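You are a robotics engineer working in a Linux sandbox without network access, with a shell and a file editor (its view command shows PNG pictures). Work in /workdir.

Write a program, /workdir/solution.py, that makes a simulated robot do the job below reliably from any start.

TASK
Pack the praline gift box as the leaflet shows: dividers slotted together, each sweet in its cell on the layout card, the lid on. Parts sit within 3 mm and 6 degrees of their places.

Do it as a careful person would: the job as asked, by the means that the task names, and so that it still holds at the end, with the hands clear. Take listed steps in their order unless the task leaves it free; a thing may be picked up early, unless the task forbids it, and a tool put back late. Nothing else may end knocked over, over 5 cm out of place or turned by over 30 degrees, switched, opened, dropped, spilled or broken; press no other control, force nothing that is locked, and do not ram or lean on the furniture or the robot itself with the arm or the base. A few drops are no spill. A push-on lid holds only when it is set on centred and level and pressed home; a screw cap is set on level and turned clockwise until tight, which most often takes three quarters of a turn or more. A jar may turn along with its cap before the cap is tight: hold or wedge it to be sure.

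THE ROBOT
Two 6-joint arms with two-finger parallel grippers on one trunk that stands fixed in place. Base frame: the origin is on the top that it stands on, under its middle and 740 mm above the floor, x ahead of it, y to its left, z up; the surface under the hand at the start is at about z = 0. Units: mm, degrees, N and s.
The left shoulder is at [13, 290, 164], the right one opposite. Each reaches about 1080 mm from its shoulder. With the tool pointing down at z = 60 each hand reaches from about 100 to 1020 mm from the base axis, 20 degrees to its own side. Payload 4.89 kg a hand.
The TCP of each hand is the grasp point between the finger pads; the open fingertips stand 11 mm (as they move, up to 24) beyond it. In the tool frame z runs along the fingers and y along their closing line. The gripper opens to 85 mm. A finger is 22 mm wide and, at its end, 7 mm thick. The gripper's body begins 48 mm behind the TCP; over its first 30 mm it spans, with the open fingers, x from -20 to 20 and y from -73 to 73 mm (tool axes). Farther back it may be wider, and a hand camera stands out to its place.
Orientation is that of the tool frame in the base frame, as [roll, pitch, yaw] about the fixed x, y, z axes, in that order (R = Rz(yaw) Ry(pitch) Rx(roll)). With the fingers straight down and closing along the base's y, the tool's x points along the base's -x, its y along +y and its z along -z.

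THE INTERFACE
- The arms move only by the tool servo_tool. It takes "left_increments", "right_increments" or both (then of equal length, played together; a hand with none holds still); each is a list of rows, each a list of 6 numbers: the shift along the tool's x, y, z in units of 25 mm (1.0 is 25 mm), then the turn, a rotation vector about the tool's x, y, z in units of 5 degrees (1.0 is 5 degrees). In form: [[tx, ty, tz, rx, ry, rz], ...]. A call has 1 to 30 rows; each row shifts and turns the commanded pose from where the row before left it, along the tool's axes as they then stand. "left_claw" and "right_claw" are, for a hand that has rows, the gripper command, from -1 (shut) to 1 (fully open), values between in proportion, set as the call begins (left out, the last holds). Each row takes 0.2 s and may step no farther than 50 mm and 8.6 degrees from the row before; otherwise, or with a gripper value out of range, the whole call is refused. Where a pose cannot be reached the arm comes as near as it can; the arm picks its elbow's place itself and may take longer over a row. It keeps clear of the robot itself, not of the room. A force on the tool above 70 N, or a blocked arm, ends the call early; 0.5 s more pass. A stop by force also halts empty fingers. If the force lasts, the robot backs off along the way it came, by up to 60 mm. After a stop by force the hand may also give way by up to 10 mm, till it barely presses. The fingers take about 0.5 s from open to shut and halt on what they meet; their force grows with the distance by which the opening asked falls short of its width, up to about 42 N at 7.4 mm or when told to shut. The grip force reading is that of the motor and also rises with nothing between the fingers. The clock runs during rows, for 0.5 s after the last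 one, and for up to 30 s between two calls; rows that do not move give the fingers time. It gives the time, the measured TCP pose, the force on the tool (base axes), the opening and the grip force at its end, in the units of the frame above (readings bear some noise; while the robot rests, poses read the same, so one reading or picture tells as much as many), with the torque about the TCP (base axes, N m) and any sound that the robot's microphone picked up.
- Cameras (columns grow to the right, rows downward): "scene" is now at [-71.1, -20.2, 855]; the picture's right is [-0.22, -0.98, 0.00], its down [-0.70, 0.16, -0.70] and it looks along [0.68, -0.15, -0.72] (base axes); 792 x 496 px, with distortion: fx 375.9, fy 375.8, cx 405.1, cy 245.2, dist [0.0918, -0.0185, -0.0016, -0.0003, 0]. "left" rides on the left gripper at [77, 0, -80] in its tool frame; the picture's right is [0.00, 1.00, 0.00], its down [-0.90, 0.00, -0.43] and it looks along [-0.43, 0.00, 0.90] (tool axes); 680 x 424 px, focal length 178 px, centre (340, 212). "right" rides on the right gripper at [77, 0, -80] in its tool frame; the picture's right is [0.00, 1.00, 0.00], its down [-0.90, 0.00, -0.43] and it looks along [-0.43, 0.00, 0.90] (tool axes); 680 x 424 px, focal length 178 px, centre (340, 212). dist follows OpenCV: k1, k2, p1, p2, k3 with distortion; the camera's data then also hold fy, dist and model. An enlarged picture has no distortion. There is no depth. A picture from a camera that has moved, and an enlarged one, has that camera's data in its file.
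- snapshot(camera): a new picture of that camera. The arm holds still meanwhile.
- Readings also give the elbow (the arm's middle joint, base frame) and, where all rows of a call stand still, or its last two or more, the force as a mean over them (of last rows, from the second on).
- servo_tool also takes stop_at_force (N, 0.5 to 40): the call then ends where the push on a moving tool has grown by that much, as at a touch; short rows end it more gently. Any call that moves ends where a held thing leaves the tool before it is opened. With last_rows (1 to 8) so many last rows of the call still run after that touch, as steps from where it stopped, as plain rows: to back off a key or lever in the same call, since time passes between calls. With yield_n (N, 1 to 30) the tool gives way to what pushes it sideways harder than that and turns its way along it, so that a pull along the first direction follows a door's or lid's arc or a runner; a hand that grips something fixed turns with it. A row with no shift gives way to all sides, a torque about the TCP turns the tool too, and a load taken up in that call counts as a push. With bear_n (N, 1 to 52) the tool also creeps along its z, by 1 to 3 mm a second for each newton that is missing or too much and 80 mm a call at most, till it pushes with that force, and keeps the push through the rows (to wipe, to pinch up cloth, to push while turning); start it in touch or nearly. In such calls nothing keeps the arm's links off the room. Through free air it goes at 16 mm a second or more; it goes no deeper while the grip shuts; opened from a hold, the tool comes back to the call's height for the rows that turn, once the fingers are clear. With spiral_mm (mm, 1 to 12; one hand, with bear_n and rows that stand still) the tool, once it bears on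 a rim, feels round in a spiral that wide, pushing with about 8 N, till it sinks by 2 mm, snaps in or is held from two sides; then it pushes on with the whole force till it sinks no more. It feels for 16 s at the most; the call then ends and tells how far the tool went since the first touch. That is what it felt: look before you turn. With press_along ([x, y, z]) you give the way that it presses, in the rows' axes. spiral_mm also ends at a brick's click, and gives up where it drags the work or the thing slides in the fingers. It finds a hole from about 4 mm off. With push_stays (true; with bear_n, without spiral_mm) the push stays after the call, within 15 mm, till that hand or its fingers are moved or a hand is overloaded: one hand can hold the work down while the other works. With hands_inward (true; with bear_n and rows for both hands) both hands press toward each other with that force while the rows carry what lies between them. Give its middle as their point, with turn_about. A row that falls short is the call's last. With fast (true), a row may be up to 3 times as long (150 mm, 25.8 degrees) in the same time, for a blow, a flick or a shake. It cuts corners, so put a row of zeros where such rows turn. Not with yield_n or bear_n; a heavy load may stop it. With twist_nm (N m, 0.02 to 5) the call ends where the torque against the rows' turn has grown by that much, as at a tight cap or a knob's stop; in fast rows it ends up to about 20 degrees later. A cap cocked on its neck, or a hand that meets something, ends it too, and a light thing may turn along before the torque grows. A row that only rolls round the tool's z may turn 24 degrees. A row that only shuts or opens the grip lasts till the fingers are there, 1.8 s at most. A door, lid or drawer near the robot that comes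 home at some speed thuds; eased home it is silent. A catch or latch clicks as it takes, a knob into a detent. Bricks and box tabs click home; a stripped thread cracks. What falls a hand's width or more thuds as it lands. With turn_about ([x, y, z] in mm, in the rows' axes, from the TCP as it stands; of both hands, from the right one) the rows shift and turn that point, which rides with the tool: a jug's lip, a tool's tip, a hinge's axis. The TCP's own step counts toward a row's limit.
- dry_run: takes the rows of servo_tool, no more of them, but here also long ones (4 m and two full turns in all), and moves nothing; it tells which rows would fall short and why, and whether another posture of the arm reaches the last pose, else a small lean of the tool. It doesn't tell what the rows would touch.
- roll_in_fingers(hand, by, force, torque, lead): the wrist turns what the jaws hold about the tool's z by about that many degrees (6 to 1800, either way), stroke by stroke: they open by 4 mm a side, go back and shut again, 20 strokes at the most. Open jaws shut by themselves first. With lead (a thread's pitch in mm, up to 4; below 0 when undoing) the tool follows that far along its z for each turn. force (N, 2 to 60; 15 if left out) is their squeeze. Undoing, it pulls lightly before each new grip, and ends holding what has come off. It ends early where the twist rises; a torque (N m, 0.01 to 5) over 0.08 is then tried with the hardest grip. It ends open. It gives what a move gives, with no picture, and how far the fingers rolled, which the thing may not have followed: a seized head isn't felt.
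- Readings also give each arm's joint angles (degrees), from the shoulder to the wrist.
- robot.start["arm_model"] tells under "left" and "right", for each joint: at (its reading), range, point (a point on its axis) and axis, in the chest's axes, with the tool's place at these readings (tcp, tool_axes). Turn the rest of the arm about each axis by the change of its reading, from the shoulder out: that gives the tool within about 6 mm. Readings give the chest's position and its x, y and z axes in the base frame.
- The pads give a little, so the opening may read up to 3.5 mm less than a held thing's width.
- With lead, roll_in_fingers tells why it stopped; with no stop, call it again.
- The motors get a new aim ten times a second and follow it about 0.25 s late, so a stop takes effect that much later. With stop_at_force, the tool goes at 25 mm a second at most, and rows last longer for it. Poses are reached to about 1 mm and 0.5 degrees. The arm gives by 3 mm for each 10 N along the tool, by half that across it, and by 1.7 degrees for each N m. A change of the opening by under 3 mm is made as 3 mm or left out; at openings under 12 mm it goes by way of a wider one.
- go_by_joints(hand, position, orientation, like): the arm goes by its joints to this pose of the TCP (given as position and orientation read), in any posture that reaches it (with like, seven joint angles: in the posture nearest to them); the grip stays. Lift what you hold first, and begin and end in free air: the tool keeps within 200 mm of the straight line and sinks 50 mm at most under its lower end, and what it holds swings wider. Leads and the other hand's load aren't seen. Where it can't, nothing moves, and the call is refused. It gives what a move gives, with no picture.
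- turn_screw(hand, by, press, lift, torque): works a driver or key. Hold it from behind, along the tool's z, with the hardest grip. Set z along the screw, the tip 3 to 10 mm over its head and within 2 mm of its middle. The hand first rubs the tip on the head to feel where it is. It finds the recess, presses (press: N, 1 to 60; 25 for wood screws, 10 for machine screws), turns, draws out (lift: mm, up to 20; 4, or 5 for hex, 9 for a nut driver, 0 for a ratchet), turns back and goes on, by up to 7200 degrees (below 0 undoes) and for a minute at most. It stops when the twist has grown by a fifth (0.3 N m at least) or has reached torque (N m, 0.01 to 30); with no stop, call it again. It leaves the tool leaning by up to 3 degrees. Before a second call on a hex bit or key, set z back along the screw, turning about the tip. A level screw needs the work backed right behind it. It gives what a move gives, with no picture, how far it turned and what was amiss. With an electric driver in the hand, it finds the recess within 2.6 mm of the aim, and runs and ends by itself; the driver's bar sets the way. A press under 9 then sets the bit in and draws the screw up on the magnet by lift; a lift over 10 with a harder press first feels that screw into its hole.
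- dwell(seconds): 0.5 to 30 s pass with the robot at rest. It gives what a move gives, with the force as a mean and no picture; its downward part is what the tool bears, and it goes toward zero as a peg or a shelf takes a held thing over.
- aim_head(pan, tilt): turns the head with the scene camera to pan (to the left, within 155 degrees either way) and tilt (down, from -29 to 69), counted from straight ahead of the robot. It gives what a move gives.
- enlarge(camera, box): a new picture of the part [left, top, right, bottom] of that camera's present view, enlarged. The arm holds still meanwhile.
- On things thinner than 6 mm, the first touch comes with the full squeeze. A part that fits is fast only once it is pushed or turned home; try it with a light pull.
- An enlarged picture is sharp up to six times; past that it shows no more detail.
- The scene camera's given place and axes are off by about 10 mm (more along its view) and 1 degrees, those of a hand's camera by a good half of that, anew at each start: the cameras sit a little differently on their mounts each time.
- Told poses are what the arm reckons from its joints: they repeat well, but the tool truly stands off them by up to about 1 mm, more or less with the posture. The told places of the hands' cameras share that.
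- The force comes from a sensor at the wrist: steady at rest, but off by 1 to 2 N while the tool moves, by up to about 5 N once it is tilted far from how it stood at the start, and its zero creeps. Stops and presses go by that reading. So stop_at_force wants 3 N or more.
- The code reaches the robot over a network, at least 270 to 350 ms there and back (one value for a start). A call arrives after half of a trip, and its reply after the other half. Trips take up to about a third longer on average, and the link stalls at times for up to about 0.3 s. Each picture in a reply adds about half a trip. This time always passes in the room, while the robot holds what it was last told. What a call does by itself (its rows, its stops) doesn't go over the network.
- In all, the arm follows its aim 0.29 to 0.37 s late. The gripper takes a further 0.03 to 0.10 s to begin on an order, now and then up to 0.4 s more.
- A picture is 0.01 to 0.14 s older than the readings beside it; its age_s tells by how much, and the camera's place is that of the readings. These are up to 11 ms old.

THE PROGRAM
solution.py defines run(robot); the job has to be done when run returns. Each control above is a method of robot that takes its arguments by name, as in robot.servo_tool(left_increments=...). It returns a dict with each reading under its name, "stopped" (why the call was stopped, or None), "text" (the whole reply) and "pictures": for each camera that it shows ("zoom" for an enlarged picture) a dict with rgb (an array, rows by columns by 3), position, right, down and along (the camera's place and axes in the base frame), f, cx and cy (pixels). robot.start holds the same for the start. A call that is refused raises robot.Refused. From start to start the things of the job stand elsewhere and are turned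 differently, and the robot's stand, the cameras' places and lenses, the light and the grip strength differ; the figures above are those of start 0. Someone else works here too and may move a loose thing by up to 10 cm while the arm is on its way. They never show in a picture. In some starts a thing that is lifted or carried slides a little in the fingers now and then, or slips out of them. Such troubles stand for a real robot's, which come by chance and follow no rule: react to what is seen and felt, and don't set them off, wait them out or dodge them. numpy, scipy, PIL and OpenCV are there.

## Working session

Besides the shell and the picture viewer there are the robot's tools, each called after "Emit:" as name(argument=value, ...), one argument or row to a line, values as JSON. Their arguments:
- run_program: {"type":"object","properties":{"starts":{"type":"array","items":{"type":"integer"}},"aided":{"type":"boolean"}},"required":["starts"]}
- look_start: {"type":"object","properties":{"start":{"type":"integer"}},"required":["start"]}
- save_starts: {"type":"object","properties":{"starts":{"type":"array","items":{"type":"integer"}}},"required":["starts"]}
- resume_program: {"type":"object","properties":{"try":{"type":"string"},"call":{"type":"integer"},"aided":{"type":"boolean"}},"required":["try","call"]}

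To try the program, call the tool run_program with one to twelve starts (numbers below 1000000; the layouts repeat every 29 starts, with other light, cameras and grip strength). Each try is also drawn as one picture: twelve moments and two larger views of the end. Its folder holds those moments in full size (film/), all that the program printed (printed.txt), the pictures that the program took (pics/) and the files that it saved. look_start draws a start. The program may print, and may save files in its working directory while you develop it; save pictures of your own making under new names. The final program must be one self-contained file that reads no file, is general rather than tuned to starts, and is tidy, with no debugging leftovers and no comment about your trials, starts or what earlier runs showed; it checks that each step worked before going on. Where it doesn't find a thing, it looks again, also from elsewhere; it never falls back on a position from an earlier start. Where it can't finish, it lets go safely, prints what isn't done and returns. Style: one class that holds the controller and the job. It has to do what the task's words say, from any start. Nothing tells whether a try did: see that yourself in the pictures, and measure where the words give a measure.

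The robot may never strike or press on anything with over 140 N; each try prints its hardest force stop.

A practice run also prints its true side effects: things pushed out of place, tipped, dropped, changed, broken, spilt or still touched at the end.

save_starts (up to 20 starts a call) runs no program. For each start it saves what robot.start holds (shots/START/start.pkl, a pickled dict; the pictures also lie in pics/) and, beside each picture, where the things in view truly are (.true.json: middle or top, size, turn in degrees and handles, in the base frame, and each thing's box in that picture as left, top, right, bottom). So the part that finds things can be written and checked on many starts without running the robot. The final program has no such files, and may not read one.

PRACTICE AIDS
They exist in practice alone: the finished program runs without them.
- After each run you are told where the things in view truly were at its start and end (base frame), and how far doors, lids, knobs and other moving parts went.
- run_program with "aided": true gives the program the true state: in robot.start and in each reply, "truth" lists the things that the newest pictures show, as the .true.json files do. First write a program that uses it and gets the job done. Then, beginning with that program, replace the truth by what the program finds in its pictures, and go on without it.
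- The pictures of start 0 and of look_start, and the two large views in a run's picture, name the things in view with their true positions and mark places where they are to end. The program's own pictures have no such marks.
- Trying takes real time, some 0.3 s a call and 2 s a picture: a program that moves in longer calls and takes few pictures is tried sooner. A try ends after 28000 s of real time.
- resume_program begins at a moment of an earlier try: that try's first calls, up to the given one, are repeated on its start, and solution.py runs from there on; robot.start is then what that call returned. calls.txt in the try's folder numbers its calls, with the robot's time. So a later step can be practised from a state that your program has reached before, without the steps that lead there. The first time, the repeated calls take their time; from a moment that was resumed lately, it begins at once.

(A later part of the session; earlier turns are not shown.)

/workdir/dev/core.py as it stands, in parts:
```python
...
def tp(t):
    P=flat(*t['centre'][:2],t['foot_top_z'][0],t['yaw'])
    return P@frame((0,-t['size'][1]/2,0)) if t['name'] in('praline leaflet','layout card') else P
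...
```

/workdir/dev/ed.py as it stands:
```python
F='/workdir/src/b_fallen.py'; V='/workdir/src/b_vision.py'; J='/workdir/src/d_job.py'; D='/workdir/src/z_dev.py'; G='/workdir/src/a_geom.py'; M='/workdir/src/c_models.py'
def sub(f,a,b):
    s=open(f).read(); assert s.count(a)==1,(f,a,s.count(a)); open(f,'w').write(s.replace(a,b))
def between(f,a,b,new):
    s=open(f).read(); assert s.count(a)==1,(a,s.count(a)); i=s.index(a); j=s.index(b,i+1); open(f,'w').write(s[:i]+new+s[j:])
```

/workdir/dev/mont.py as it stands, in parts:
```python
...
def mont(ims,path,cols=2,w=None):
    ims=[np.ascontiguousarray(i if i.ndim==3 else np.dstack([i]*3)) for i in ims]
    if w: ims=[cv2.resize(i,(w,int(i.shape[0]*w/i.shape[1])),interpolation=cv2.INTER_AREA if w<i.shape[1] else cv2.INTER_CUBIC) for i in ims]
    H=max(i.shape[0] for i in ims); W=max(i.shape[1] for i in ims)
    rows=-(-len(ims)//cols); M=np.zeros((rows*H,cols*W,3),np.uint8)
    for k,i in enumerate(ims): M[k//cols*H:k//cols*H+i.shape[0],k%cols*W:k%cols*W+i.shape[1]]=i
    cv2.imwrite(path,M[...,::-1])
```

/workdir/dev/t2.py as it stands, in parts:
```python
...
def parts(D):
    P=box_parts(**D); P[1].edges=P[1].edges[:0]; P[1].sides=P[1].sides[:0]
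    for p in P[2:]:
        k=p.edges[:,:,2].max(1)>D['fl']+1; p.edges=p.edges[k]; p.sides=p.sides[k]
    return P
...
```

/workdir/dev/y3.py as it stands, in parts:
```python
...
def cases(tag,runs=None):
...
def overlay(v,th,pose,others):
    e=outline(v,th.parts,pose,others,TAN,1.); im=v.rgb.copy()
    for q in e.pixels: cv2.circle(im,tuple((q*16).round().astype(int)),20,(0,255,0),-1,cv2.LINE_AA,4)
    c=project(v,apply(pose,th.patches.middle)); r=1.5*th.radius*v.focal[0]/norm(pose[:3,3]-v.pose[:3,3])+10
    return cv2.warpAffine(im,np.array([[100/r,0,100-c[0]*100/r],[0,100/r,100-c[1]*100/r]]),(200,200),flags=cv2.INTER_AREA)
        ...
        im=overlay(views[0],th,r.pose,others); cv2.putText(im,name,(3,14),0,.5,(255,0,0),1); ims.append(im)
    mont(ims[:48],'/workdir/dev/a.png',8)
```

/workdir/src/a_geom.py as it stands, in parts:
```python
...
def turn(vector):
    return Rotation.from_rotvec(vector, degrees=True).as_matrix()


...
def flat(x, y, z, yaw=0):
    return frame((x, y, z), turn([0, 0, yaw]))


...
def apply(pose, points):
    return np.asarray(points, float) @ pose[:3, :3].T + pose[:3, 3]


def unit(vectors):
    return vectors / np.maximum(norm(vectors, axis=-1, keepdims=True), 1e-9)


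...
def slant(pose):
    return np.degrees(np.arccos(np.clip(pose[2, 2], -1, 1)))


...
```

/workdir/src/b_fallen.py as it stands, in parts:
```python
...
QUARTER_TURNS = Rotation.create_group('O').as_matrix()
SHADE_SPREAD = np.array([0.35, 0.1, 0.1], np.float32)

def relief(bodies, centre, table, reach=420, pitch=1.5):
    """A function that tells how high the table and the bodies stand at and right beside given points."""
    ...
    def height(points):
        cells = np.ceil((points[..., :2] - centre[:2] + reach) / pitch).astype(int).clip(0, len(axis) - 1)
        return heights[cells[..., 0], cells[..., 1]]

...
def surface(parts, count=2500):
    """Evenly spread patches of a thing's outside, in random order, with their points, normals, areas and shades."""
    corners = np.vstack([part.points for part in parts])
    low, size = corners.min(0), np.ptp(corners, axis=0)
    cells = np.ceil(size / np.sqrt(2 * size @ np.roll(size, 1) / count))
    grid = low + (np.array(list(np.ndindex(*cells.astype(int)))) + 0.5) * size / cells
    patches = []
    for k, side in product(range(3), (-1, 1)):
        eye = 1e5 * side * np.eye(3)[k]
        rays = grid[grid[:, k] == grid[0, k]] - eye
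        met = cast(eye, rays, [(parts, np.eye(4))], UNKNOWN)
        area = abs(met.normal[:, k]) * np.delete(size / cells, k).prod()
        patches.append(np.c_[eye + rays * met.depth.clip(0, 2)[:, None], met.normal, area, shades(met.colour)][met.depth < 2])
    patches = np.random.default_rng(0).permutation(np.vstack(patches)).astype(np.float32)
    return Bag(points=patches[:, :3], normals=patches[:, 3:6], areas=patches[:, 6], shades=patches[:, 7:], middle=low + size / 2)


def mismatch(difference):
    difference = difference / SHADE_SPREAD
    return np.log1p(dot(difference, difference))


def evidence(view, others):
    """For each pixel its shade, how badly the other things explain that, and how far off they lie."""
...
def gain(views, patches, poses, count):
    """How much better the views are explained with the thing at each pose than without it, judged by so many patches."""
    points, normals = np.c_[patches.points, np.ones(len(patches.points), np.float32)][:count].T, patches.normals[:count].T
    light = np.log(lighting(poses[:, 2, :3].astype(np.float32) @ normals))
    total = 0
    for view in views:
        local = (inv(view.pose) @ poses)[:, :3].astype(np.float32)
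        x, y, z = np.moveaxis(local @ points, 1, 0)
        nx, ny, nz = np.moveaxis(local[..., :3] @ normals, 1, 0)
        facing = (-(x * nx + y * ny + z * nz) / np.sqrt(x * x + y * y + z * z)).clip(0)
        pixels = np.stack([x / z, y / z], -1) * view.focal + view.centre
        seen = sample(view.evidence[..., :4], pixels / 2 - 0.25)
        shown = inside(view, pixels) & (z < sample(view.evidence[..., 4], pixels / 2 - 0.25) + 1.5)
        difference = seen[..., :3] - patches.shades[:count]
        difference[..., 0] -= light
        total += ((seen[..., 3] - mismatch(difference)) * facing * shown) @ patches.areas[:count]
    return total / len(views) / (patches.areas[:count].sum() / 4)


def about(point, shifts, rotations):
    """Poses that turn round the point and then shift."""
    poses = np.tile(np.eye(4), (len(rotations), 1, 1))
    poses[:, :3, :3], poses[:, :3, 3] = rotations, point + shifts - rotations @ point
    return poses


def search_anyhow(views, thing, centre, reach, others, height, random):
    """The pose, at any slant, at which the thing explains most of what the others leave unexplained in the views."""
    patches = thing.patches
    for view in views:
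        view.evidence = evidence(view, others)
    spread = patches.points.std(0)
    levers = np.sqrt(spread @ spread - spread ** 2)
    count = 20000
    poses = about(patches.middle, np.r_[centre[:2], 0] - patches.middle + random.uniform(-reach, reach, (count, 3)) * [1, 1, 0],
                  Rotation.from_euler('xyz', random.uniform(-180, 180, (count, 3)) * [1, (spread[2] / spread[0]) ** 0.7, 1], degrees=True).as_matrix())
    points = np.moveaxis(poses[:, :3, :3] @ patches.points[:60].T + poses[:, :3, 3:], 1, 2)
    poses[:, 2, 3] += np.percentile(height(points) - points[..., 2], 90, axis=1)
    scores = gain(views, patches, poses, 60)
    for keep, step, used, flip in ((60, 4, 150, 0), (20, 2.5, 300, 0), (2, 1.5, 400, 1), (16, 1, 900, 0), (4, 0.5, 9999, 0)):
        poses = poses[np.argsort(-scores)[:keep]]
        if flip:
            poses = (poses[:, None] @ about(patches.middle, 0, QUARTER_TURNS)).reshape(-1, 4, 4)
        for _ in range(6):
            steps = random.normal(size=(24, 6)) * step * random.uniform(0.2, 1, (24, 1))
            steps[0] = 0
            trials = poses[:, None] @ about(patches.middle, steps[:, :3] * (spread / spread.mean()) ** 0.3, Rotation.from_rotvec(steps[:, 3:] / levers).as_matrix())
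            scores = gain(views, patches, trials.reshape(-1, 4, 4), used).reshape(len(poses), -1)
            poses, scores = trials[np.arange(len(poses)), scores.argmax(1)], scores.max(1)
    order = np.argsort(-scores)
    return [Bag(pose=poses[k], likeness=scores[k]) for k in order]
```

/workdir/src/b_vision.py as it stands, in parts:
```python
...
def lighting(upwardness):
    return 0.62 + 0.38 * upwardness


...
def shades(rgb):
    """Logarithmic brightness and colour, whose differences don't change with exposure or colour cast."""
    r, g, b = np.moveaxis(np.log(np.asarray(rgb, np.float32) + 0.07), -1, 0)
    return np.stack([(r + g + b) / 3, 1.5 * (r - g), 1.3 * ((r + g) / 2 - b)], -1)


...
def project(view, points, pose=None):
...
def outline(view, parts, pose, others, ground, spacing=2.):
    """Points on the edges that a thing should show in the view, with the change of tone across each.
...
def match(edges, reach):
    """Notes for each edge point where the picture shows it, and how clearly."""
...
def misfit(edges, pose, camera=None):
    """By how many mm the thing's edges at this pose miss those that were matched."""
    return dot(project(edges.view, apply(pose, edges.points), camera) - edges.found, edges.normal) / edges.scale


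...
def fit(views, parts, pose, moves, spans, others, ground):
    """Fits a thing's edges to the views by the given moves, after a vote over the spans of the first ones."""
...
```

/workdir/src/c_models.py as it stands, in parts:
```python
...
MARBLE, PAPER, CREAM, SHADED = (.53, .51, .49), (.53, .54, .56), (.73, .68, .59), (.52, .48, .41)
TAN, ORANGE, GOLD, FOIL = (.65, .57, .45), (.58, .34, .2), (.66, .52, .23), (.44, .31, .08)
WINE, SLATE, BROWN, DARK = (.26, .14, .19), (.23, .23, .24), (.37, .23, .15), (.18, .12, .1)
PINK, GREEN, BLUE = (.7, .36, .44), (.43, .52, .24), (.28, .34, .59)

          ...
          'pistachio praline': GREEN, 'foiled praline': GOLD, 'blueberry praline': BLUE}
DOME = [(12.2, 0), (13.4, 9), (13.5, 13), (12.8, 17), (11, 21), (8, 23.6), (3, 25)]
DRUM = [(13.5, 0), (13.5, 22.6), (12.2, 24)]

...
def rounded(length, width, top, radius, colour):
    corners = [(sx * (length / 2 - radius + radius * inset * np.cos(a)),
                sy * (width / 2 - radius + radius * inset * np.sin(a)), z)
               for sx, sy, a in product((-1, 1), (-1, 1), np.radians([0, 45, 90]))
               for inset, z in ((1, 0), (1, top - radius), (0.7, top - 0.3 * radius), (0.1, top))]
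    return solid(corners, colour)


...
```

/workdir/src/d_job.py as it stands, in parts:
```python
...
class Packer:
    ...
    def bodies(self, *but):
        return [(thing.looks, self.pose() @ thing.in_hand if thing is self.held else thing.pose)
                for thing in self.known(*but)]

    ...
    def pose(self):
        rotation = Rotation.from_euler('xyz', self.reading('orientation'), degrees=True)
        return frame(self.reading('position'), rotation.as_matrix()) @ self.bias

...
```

```bash
cd /workdir/dev; cat > e1.py <<'E'
from ed import *
sub(M,"(.66, .52, .23), (.44, .31, .08)","(.68, .55, .27), (.44, .33, .09)")
sub(M,"(.37, .23, .15), (.18, .12, .1)","(.37, .25, .18), (.18, .13, .11)")
sub(M,"(.43, .52, .24)","(.44, .53, .27)")
E
python3 e1.py; (python3 y3.py close 61,64,68 > o1.txt; cp a.png b.png) & python3 y3.py close 60,75,30 > o2.txt; wait; cat o1.txt o2.txt | cut -d'|' -f1-3
```

```text
61/6 raspberry tilt 138 | 2.99 1.3 133 | 2.97 s0.63 1.1 137 
61/8 foiled pr tilt 0 | 1.65 6.7 166 | 1.62 s0.48 5.6 171 
61/5 white pra tilt 90 | 0.78 3.4 178 | 0.76 s0.61 2.6 179 
61/4 dark pral tilt 90 | 0.97 4.1 150 | 0.96 s0.40 3.8 148 
61/10 marzipan  tilt 11 | 1.47 1.4 9 | 1.41 s0.78 1.4 11 
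61/9 blueberry tilt 90 | 2.28 2.3 92 | 2.22 s0.52 1.8 90 
61/7 pistachio tilt 90 | 1.53 3.9 74 | 1.52 s0.59 2.0 82 
64/0 long divi tilt 80 | 2.93 1.7 79 | 2.92 s0.80 1.5 80 
64/1 long divi tilt 90 | 2.96 0.9 89 | 2.94 s0.89 0.7 91 
64/2 short div tilt 108 | 3.25 1.3 69 | 3.25 s0.63 0.9 72 
64/3 short div tilt 90 | 4.28 1.4 91 | 4.29 s0.50 1.6 91 
64/6 raspberry tilt 90 | 2.69 3.5 160 | 2.70 s0.25 3.8 159 
64/10 marzipan  tilt 0 | 0.66 10.2 166 | 0.62 s0.37 10.2 165 
64/4 dark pral tilt 0 | 0.84 5.8 169 | 0.84 s0.00 5.8 169 
64/7 pistachio tilt 0 | 1.32 0.9 0 | 1.32 s0.63 0.8 1 
64/9 blueberry tilt 180 | 2.41 3.0 179 | 2.41 s0.63 2.5 180 
64/5 white pra tilt 90 | 0.20 3.9 178 | 0.19 s0.57 3.9 179 
64/8 foiled pr tilt 90 | 1.91 1.5 85 | 1.89 s0.54 1.1 89 
68/0 long divi tilt 90 | 3.55 1.0 92 | 3.53 s0.89 0.9 91 
68/1 long divi tilt 8 | 1.55 1.4 8 | 1.54 s0.74 1.1 8 
68/2 short div tilt 34 | 1.51 1.0 30 | 1.47 s0.84 0.7 33 
68/3 short div tilt 28 | 0.94 1.3 26 | 0.93 s0.46 0.4 28 
68/8 foiled pr tilt 0 | 2.48 6.7 179 | 2.44 s0.38 6.0 176 
68/4 dark pral tilt 0 | 0.67 6.1 160 | 0.65 s0.36 6.0 162 
68/6 raspberry tilt 0 | 2.55 6.5 178 | 2.54 s0.48 6.1 177 
68/5 white pra tilt 90 | 1.17 2.9 178 | 1.17 s0.00 2.9 178 
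68/9 blueberry tilt 180 | 2.39 2.0 178 | 2.38 s0.82 2.0 179 
68/7 pistachio tilt 180 | 1.45 1.5 177 | 1.45 s0.76 1.6 180 
30/0 long divi tilt 103 | 3.02 1.8 104 | 3.01 s0.87 1.7 103 
30/1 long divi tilt 90 | 3.71 1.0 92 | 3.68 s0.79 0.7 90 
30/2 short div tilt 90 | 3.87 1.7 88 | 3.85 s0.91 1.3 90 
30/3 short div tilt 90 | 4.59 1.5 89 | 4.59 s0.94 1.2 90 
30/7 pistachio tilt 85 | 2.01 1.5 85 | 1.99 s0.75 1.5 86 
30/10 marzipan  tilt 0 | 1.68 0.9 1 | 1.67 s0.84 0.6 1 
30/9 blueberry tilt 90 | 2.19 1.4 85 | 2.11 s0.66 0.5 90 
30/5 white pra tilt 90 | 1.52 3.4 179 | 1.51 s0.57 3.6 178 
60/0 long divi tilt 100 | 3.96 1.0 100 | 3.95 s0.85 0.8 101 
60/1 long divi tilt 145 | 2.80 0.9 145 | 2.80 s0.73 0.7 145 
60/2 short div tilt 90 | 3.43 1.1 84 | 3.42 s0.82 0.4 90 
60/3 short div tilt 90 | 4.72 0.5 91 | 4.72 s0.51 0.3 91 
60/6 raspberry tilt 90 | 2.61 4.7 162 | 2.60 s0.33 4.6 159 
60/4 dark pral tilt 0 | 0.20 6.4 155 | 0.19 s0.46 6.8 162 
60/8 foiled pr tilt 90 | 1.93 3.0 145 | 1.92 s0.42 2.7 148 
60/5 white pra tilt 92 | 0.84 2.9 176 | 0.83 s0.53 2.9 176 
60/7 pistachio tilt 90 | 1.87 1.0 89 | 1.86 s0.70 0.8 90 
60/10 marzipan  tilt 0 | 1.57 0.7 4 | 1.55 s0.81 0.5 0 
60/9 blueberry tilt 90 | 2.62 2.1 91 | 2.53 s0.49 1.5 91 
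75/0 long divi tilt 90 | 3.30 0.7 88 | 3.28 s0.90 0.9 89 
75/1 long divi tilt 90 | 3.42 0.8 92 | 3.40 s0.90 0.9 90 
75/2 short div tilt 90 | 4.95 0.5 89 | 4.94 s0.94 0.7 90 
75/3 short div tilt 78 | 3.08 0.7 76 | 3.05 s0.79 1.3 78 
75/10 marzipan  tilt 0 | 1.43 1.4 3 | 1.42 s0.87 1.5 0 
75/5 white pra tilt 90 | 1.02 4.4 175 | 1.01 s0.54 3.1 178 
75/9 blueberry tilt 90 | 2.42 1.4 91 | 2.34 s0.64 1.1 90 
75/6 raspberry tilt 0 | 2.58 6.3 176 | 2.57 s0.48 5.9 176 
75/7 pistachio tilt 0 | 1.96 0.9 1 | 1.96 s0.00 0.9 1 
75/4 dark pral tilt 90 | 0.94 2.3 92 | 0.90 s0.68 0.7 91 
75/8 foiled pr tilt 90 | 2.08 3.0 146 | 2.07 s0.37 3.3 148 
```

```bash
cd /workdir/dev; cat > e1.py <<'E'
from ed import *
sub(F,"""    light = np.log(lighting(poses[:, 2, :3].astype(np.float32) @ normals))
""","")
sub(F,"""        difference = seen[..., :3] - patches.shades[:count]
        difference[..., 0] -= light
        total += ((seen[..., 3] - mismatch(difference)) * facing * shown)""","""        total += (np.tanh(seen[..., 3] - mismatch(seen[..., :3] - patches.shades[:count])) * facing * shown)""")
sub(F,"shades(met.colour)]","shades(0.9 * met.colour)]")
sub(F,"[0.35, 0.1, 0.1]","[0.4, 0.12, 0.12]")
E
python3 e1.py; cat > par.sh <<'E'
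#!/bin/bash
(python3 y3.py $1 61,64,68 $2 > o1.txt; cp a.png b.png) & python3 y3.py $1 60,75,30 $2 > o2.txt; wait; cat o1.txt o2.txt | cut -d'|' -f1-${3:-3} | sort -k2,2
E
chmod +x par.sh; ./par.sh close praline
```

```text
30/9 blueberry tilt 90 | 0.62 1.8 82 | 0.59 s0.63 0.8 89 
60/9 blueberry tilt 90 | 0.67 2.2 92 | 0.64 s0.46 1.4 91 
61/9 blueberry tilt 90 | 0.65 2.4 85 | 0.62 s0.47 1.8 89 
64/9 blueberry tilt 180 | 0.72 2.9 179 | 0.71 s0.63 2.5 180 
68/9 blueberry tilt 180 | 0.62 2.0 179 | 0.62 s0.82 2.0 180 
75/9 blueberry tilt 90 | 0.67 1.3 90 | 0.66 s0.62 1.1 90 
60/4 dark pral tilt 0 | 0.19 7.2 176 | 0.18 s0.65 6.9 178 
61/4 dark pral tilt 90 | 0.42 3.6 144 | 0.42 s0.33 3.6 146 
64/4 dark pral tilt 0 | 0.34 5.5 172 | 0.34 s0.00 5.5 172 
68/4 dark pral tilt 0 | 0.46 7.0 169 | 0.44 s0.67 6.0 177 
75/4 dark pral tilt 90 | 0.51 2.0 92 | 0.48 s0.69 0.6 91 
60/8 foiled pr tilt 90 | 0.58 3.1 147 | 0.58 s0.36 2.9 149 
61/8 foiled pr tilt 0 | 0.57 7.0 174 | 0.56 s0.49 6.0 177 
64/8 foiled pr tilt 90 | 0.63 1.1 85 | 0.61 s0.58 1.1 89 
68/8 foiled pr tilt 0 | 0.71 6.6 177 | 0.69 s0.37 6.1 176 
75/8 foiled pr tilt 90 | 0.61 4.0 97 | 0.60 s0.43 3.9 96 
30/7 pistachio tilt 85 | 0.73 1.5 86 | 0.72 s0.61 1.5 86 
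60/7 pistachio tilt 90 | 0.67 0.9 90 | 0.67 s0.60 0.9 90 
61/7 pistachio tilt 90 | 0.54 3.8 75 | 0.54 s0.61 2.6 80 
64/7 pistachio tilt 0 | 0.44 0.7 1 | 0.44 s0.67 0.8 1 
68/7 pistachio tilt 180 | 0.52 1.6 175 | 0.52 s0.77 1.5 179 
75/7 pistachio tilt 0 | 0.62 0.8 1 | 0.62 s0.00 0.8 1 
60/6 raspberry tilt 90 | 0.78 4.7 166 | 0.77 s0.33 4.5 164 
61/6 raspberry tilt 138 | 0.84 1.5 133 | 0.84 s0.64 1.1 137 
64/6 raspberry tilt 90 | 0.77 2.8 151 | 0.77 s0.31 3.4 149 
68/6 raspberry tilt 0 | 0.78 6.3 178 | 0.77 s0.47 6.1 177 
75/6 raspberry tilt 0 | 0.79 6.1 177 | 0.79 s0.50 5.9 175 
30/5 white pra tilt 90 | 0.52 3.2 178 | 0.51 s0.58 3.6 177 
60/5 white pra tilt 92 | 0.27 3.0 172 | 0.27 s0.50 2.8 176 
61/5 white pra tilt 90 | 0.40 2.8 177 | 0.40 s0.59 2.6 179 
64/5 white pra tilt 90 | 0.05 13.4 143 | 0.05 s0.13 13.2 144 
68/5 white pra tilt 90 | 0.45 2.6 179 | 0.45 s0.00 2.6 179 
75/5 white pra tilt 90 | 0.31 4.6 139 | 0.30 s0.11 3.7 139 
```

```bash
cd /workdir/dev; cat > y7.py <<'E'
from y3 import *
ims=[]
for name,p,th,views,point,t in cases('close',['68']):
    if name not in ('68/6','68/5','68/4'): continue
    th.patches=S=surface(th.parts); others=p.bodies(th); H=relief(others,p.box.pose[:3,3],p.table)
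    print(len(S.points),(S.normals*S.areas[:,None]).sum(0),S.areas.sum())
    f=search_anyhow(views,th,point,12,others,H,p.random); P=f[0].pose; T=flat(*t['centre'][:2],t['foot_top_z'][0],t['yaw'])
    print(name,gain(views,S,np.array([P,T]),9999),apply(P,S.middle)-t['centre'])
    for v in views:
        ims.append(overlay(v,th,P,others))
    for v in views:
        g=np.tanh(v.evidence[...,3]-mismatch(v.evidence[...,:3]-np.median(S.shades,0))); v.rgb=cv2.resize(np.repeat((g*127+128).astype(np.uint8)[...,None],3,2),None,fx=2,fy=2); ims.append(overlay(v,th,P,others))
mont(ims,'/workdir/dev/a.png',8)
E
python3 y7.py
```

```text
2202 [-9.44 -8.21 11.64] 2662.3901
68/4 [0.46 0.46] [-1.16  0.   -6.86]
2202 [-9.71 -8.32 -8.47] 2651.0938
68/6 [0.78 0.74] [-0.01 -0.25 -6.28]
2520 [ -0.6    0.   -34.79] 2977.642
68/5 [0.45 0.32] [-0.25 -0.82 -2.47]
```

View /workdir/dev/a.png

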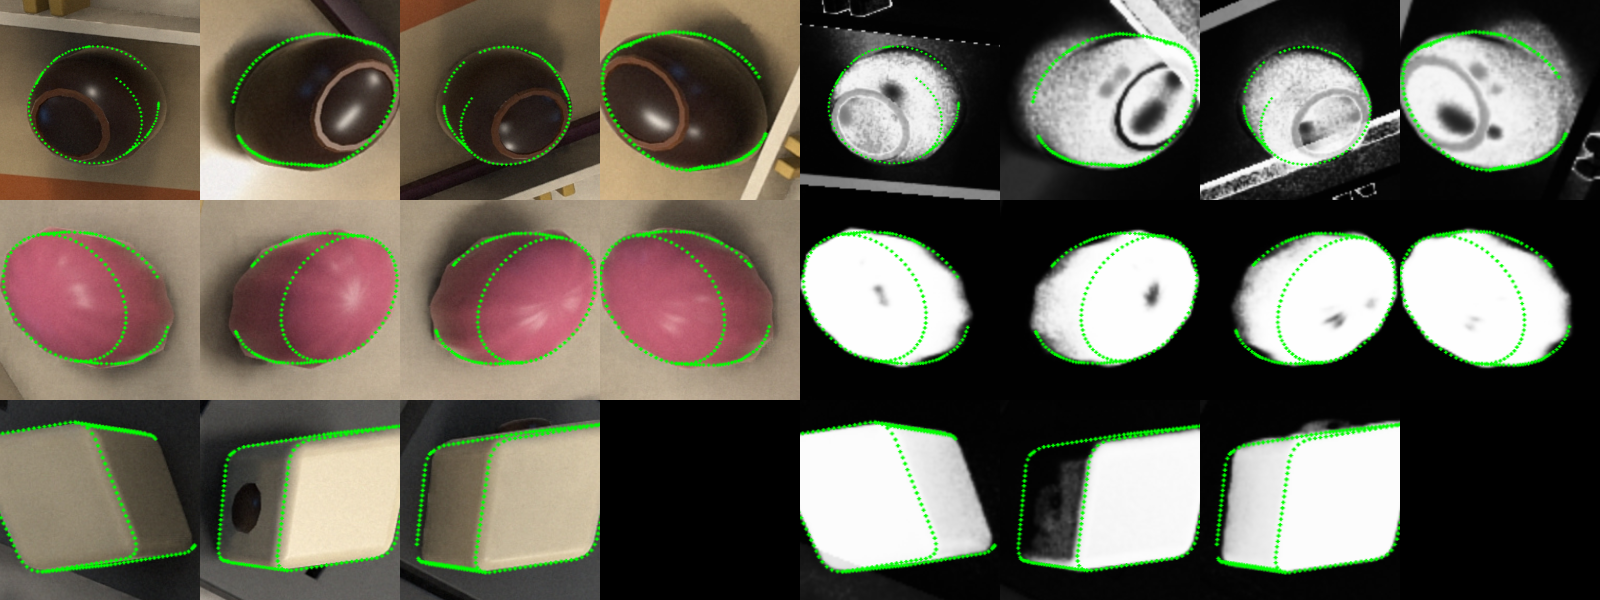

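```bash
cd /workdir/dev; cat > e1.py <<'E'
from ed import *
sub(F,"""def about(""","""def sunk(patches, poses, height, count):
    \"\"\"How far each of so many patches lies under the relief, at each pose.\"\"\"
    points = patches.points[:count] @ poses[:, :3, :3].transpose(0, 2, 1) + poses[:, None, :3, 3]
    return height(points) - points[..., 2]


def about(""")
sub(F,"""    points = np.moveaxis(poses[:, :3, :3] @ patches.points[:60].T + poses[:, :3, 3:], 1, 2)
    poses[:, 2, 3] += np.percentile(height(points) - points[..., 2], 90, axis=1)
""","""    poses[:, 2, 3] += np.percentile(sunk(patches, poses, height, 60), 90, axis=1)
""")
sub(F,"""            scores = gain(views, patches, trials.reshape(-1, 4, 4), used).reshape(len(poses), -1)
""","""            trials = trials.reshape(-1, 4, 4)
            scores = gain(views, patches, trials, used) - (sunk(patches, trials, height, used) - (0.5 if thing.soft else 7)).clip(0, 1).mean(1)
            trials, scores = trials.reshape(-1, 24, 4, 4), scores.reshape(-1, 24)
""")
E
python3 e1.py; ./par.sh close praline,bar; cat > y7.py <<'E'
from y3 import *
ims=[]
for name,p,th,views,point,t in cases('close',['64','75','61']):
    if name not in ('64/6','64/8','75/4','61/9'): continue
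    th.patches=S=surface(th.parts); others=p.bodies(th); H=relief(others,p.box.pose[:3,3],p.table)
    P=search_anyhow(views,th,point,12,others,H,p.random)[0].pose; P=fit(views,th.parts,P,np.eye(6) if th.period>1 else np.eye(6)[:5],None,others,MARBLE).pose
    for v in views:
        e=outline(v,th.parts,P,others,TAN,2.); im=v.rgb.copy()
        for q in e.pixels: cv2.circle(im,tuple((q*16).round().astype(int)),12,(0,255,0),-1,cv2.LINE_AA,4)
        c=project(v,apply(P,S.middle)); r=1.8*th.radius*v.focal[0]/norm(P[:3,3]-v.pose[:3,3])+10
        ims.append(cv2.warpAffine(im,np.array([[170/r,0,190-c[0]*170/r],[0,170/r,140-c[1]*170/r]]),(380,280)))
mont(ims,'/workdir/dev/a.png',4)
E
python3 y7.py
```

```text
30/9 blueberry tilt 90 | 0.61 1.8 86 | 0.59 s0.65 0.6 90 
60/9 blueberry tilt 90 | 0.66 2.0 93 | 0.63 s0.48 1.5 91 
61/9 blueberry tilt 90 | 0.64 2.4 86 | 0.62 s0.50 1.8 89 
64/9 blueberry tilt 180 | 0.67 1.7 179 | 0.71 s0.72 2.5 180 
68/9 blueberry tilt 180 | 0.58 0.8 174 | 0.62 s0.80 2.0 180 
75/9 blueberry tilt 90 | 0.67 1.4 87 | 0.66 s0.59 1.2 88 
60/4 dark pral tilt 0 | 0.19 1.0 0 | 0.19 s0.73 0.9 1 
61/4 dark pral tilt 90 | 0.41 3.1 90 | 0.41 s0.30 3.4 89 
64/4 dark pral tilt 0 | 0.33 0.9 3 | 0.33 s0.00 0.9 3 
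68/4 dark pral tilt 0 | 0.47 0.3 3 | 0.46 s0.77 0.5 1 
75/4 dark pral tilt 90 | 0.35 7.4 42 | 0.46 s0.22 6.4 46 
60/8 foiled pr tilt 90 | 0.57 3.5 89 | 0.56 s0.46 4.0 88 
61/8 foiled pr tilt 0 | 0.49 3.9 138 | 0.52 s0.41 3.7 139 
64/8 foiled pr tilt 90 | 0.59 1.1 84 | 0.62 s0.59 1.2 90 
68/8 foiled pr tilt 0 | 0.69 1.1 2 | 0.68 s0.75 1.1 2 
75/8 foiled pr tilt 90 | 0.62 0.8 82 | 0.61 s0.72 0.9 90 
30/10 marzipan  tilt 0 | 0.63 0.7 0 | 0.63 s0.84 0.6 1 
60/10 marzipan  tilt 0 | 0.56 0.7 1 | 0.55 s0.87 0.6 2 
61/10 marzipan  tilt 11 | 0.63 1.6 10 | 0.62 s0.79 1.4 11 
64/10 marzipan  tilt 0 | 0.39 1.7 3 | 0.38 s0.84 1.5 0 
75/10 marzipan  tilt 0 | 0.54 1.9 1 | 0.53 s0.87 1.5 0 
30/7 pistachio tilt 85 | 0.72 1.4 85 | 0.72 s0.74 1.5 86 
60/7 pistachio tilt 90 | 0.67 0.9 89 | 0.67 s0.69 0.8 90 
61/7 pistachio tilt 90 | 0.33 2.8 96 | 0.51 s0.45 1.3 97 
64/7 pistachio tilt 0 | 0.44 1.0 1 | 0.44 s0.71 0.8 1 
68/7 pistachio tilt 180 | 0.50 1.1 179 | 0.52 s0.74 1.6 180 
75/7 pistachio tilt 0 | 0.62 0.8 1 | 0.61 s0.80 1.0 1 
60/6 raspberry tilt 90 | 0.81 1.2 87 | 0.81 s0.62 1.1 90 
61/6 raspberry tilt 138 | 0.84 1.3 135 | 0.84 s0.63 1.1 137 
64/6 raspberry tilt 90 | 0.82 0.8 87 | 0.82 s0.65 0.6 91 
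68/6 raspberry tilt 0 | 0.75 0.3 3 | 0.75 s0.78 0.5 3 
75/6 raspberry tilt 0 | 0.77 0.2 1 | 0.77 s0.77 0.2 2 
30/5 white pra tilt 90 | 0.53 3.3 94 | 0.52 s0.62 2.6 89 
60/5 white pra tilt 92 | 0.28 1.5 96 | 0.27 s0.52 1.3 91 
61/5 white pra tilt 90 | 0.41 1.3 95 | 0.40 s0.59 1.4 91 
64/5 white pra tilt 90 | 0.12 35.3 119 | 0.14 s0.00 34.9 122 
68/5 white pra tilt 90 | 0.44 2.3 89 | 0.44 s0.00 2.3 89 
75/5 white pra tilt 90 | 0.25 7.7 132 | 0.28 s0.07 7.5 136 
```

View /workdir/dev/a.png

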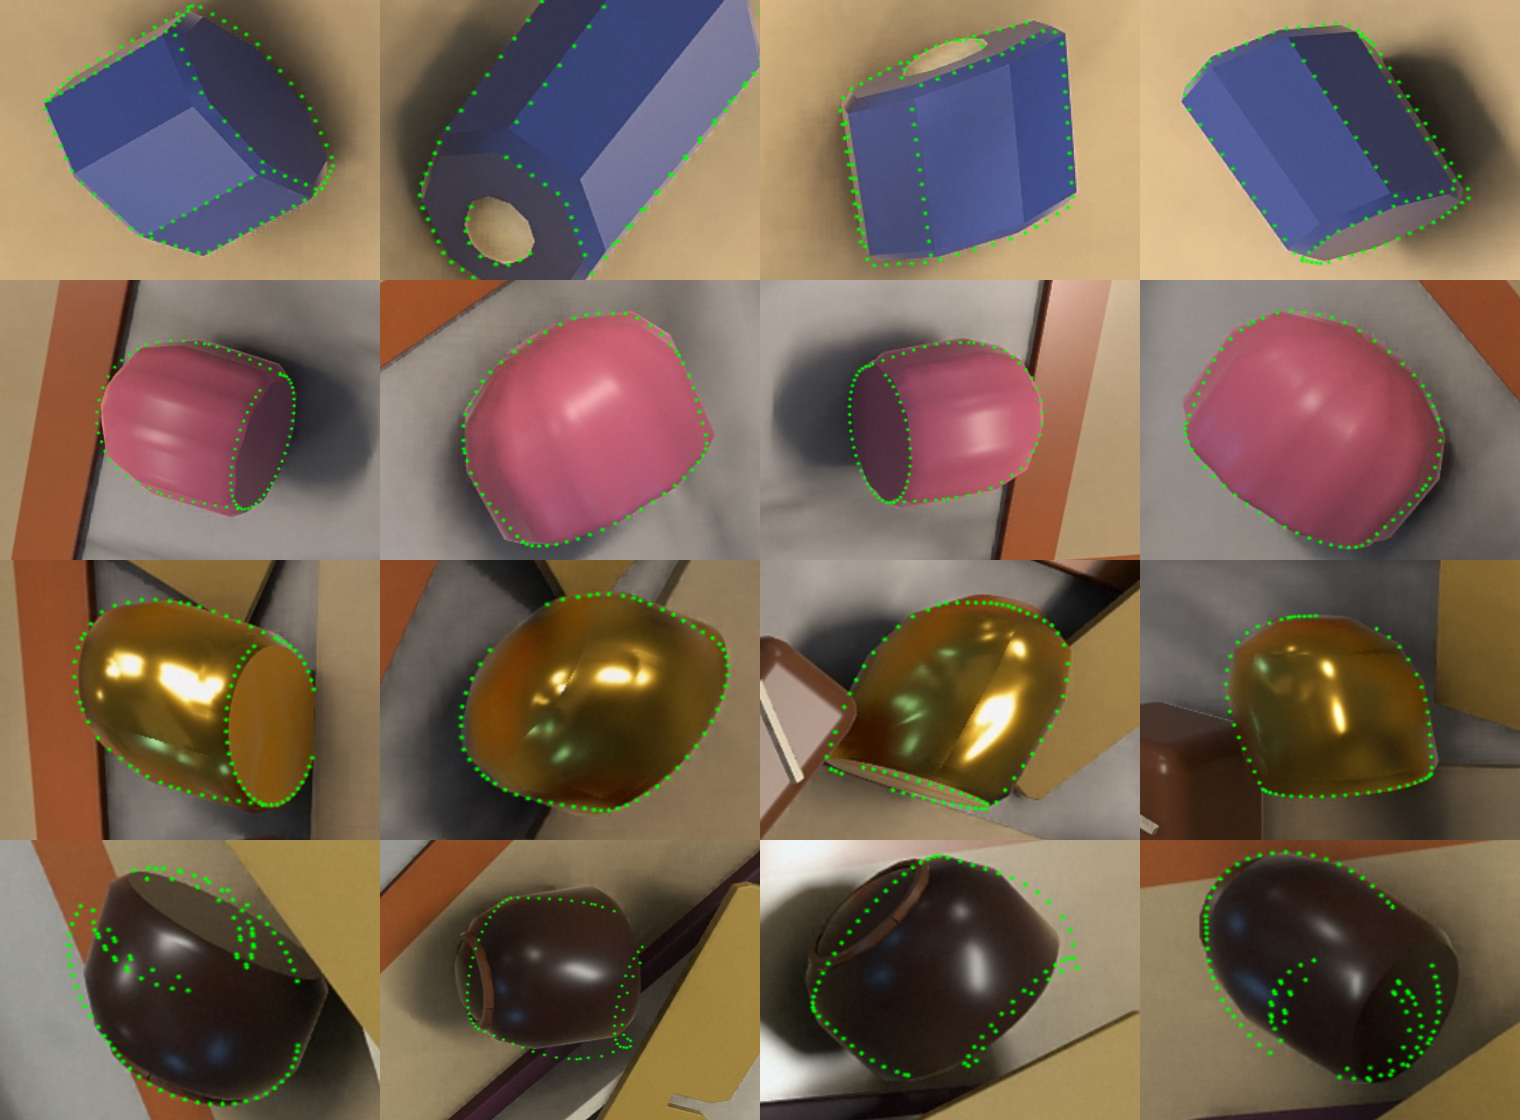

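```bash
cd /workdir/dev; cat > e1.py <<'E'
from ed import *
sub(M,"DOME = [(12.2, 0), (13.4, 9), (13.5, 13), (12.8, 17), (11, 21), (8, 23.6), (3, 25)]","DOME = [(11.3, 0), (13, 2), (13.5, 9), (13.5, 13), (12.8, 17), (11, 21), (8, 23.6), (3, 25)]")
sub(M,"DRUM = [(13.5, 0), (13.5, 22.6)","DRUM = [(12.2, 0), (13.5, 1.4), (13.5, 22.6)")
sub(M,"for inset, z in ((1, 0), (1, top - radius), (0.7, top - 0.3 * radius), (0.1, top))]","for inset, rise in ((0.1, 0), (0.7, 0.3 * radius), (1, radius)) for z in (rise, top - rise)]")
E
python3 e1.py; cat > y8.py <<'E'
from y3 import *
D={}
for name,p,th,views,point,t in cases('close'):
    if 'praline' not in th.name or 'white' in th.name or name in('75/4','61/8','61/7'): continue
    th.patches=S=surface(th.parts); others=p.bodies(th); H=relief(others,p.box.pose[:3,3],p.table)
    P=search_anyhow(views,th,point,8,others,H,p.random)[0].pose
    rs=[fit(views,th.parts,P@about(S.middle,0,turn([a,0,0])[None])[0],np.eye(6) if th.period>1 else np.eye(6)[:5],None,others,MARBLE) for a in (0,180)]
    r=max(rs,key=lambda r:r.support); print(name,th.name[:5],[round(float(x.support),2) for x in rs],t['tilt'],round(slant(r.pose)),end='; ')
    if r.support<0.5: continue
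    for v in views:
        e=match(outline(v,th.parts[:1],r.pose,others,MARBLE,1.),1.2)
        if not len(e.points): continue
        m0=misfit(e,r.pose); pts=e.points.copy(); d=unit(pts-[0,0,12.5]); e.points=pts+d; k=misfit(e,r.pose)-m0; ok=(abs(k)>.6)&(e.weight>.6)
        D.setdefault(th.name,[]).append(np.c_[norm(pts[:,:2],axis=1),pts[:,2],-m0/k][ok])
print()
for n,a in D.items():
    a=np.vstack(a); ang=np.degrees(np.arctan2(a[:,1]-12.5,a[:,0])); print(n)
    for lo in range(-55,85,10):
        b=a[(ang>=lo)&(ang<lo+10)]
        if len(b)>15: print(f'({b[:,0].mean():.1f},{b[:,1].mean():.1f}) {np.median(b[:,2]):+.2f}',end='  ')
    print()
E
python3 y8.py
```

```text
30/7 pista [0.9, 0.8] 85 85; 30/9 blueb [0.71, 0.63] 90 90; 60/6 raspb [0.66, 0.27] 90 91; 60/4 dark  [0.69, 0.22] 0 1; 60/8 foile [0.64, 0.21] 90 88; 60/7 pista [0.84, 0.77] 90 90; 60/9 blueb [0.63, 0.58] 90 90; 61/6 raspb [0.57, 0.33] 138 135; 61/4 dark  [0.67, 0.1] 90 91; 61/9 blueb [0.66, 0.57] 90 90; 64/6 raspb [0.61, 0.39] 90 91; 64/4 dark  [0.0, 0.0] 0 2; 64/7 pista [0.74, 0.69] 0 0; 64/9 blueb [0.66, 0.57] 180 180; 64/8 foile [0.7, 0.27] 90 90; 68/8 foile [0.72, 0.34] 0 4; 68/4 dark  [0.83, 0.52] 0 1; 68/6 raspb [0.76, 0.12] 0 1; 68/9 blueb [0.89, 0.73] 180 179; 68/7 pista [0.87, 0.52] 180 180; 75/9 blueb [0.75, 0.56] 90 90; 75/6 raspb [0.74, 0.34] 0 3; 75/7 pista [0.8, 0.82] 0 180; 75/8 foile [0.76, 0.27] 90 93; 
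pistachio praline
(12.1,0.0) +0.03  (13.4,1.5) +0.03  (13.5,4.9) -0.15  (13.5,7.4) -0.11  (13.5,10.0) -0.10  (13.5,12.5) -0.09  (13.5,15.0) -0.09  (13.5,17.6) -0.11  (13.5,20.1) -0.11  (13.0,23.0) +0.01  
blueberry praline
(11.6,0.0) -0.09  (13.0,1.5) -0.06  (13.5,4.9) -0.01  (13.5,7.5) -0.01  (13.5,10.0) +0.00  (13.5,12.5) -0.02  (13.5,15.0) -0.01  (13.5,17.6) -0.01  (13.5,20.1) -0.03  (12.6,23.0) -0.06  (11.4,24.0) -0.11  
raspberry praline
(11.3,0.0) +0.12  (12.9,2.0) +0.33  (13.2,4.5) +0.18  (13.4,7.5) +0.09  (13.5,9.6) +0.12  (13.4,12.7) +0.14  (13.1,15.0) +0.31  (12.7,17.0) +0.13  (11.9,19.0) +0.10  (10.9,21.0) +0.10  (8.1,23.5) +0.03  
dark praline
(11.3,0.0) +0.26  (12.9,2.0) -0.03  (13.2,4.5) -0.17  (13.4,7.5) -0.21  (13.5,9.6) -0.22  (13.4,12.7) -0.03  (13.1,15.0) +0.01  (12.7,17.0) -0.17  (11.9,19.0) -0.19  (10.9,21.0) -0.17  (8.1,23.4) +0.43  
foiled praline
(11.3,0.0) -0.06  (12.9,1.9) +0.04  (13.2,4.5) -0.12  (13.4,7.5) -0.23  (13.5,9.7) -0.24  (13.5,12.6) -0.15  (13.1,15.0) +0.05  (12.7,17.0) -0.09  (11.9,19.0) +0.01  (10.8,21.1) +0.07  (8.1,23.5) -0.13  (3.0,25.0) +0.09  
```

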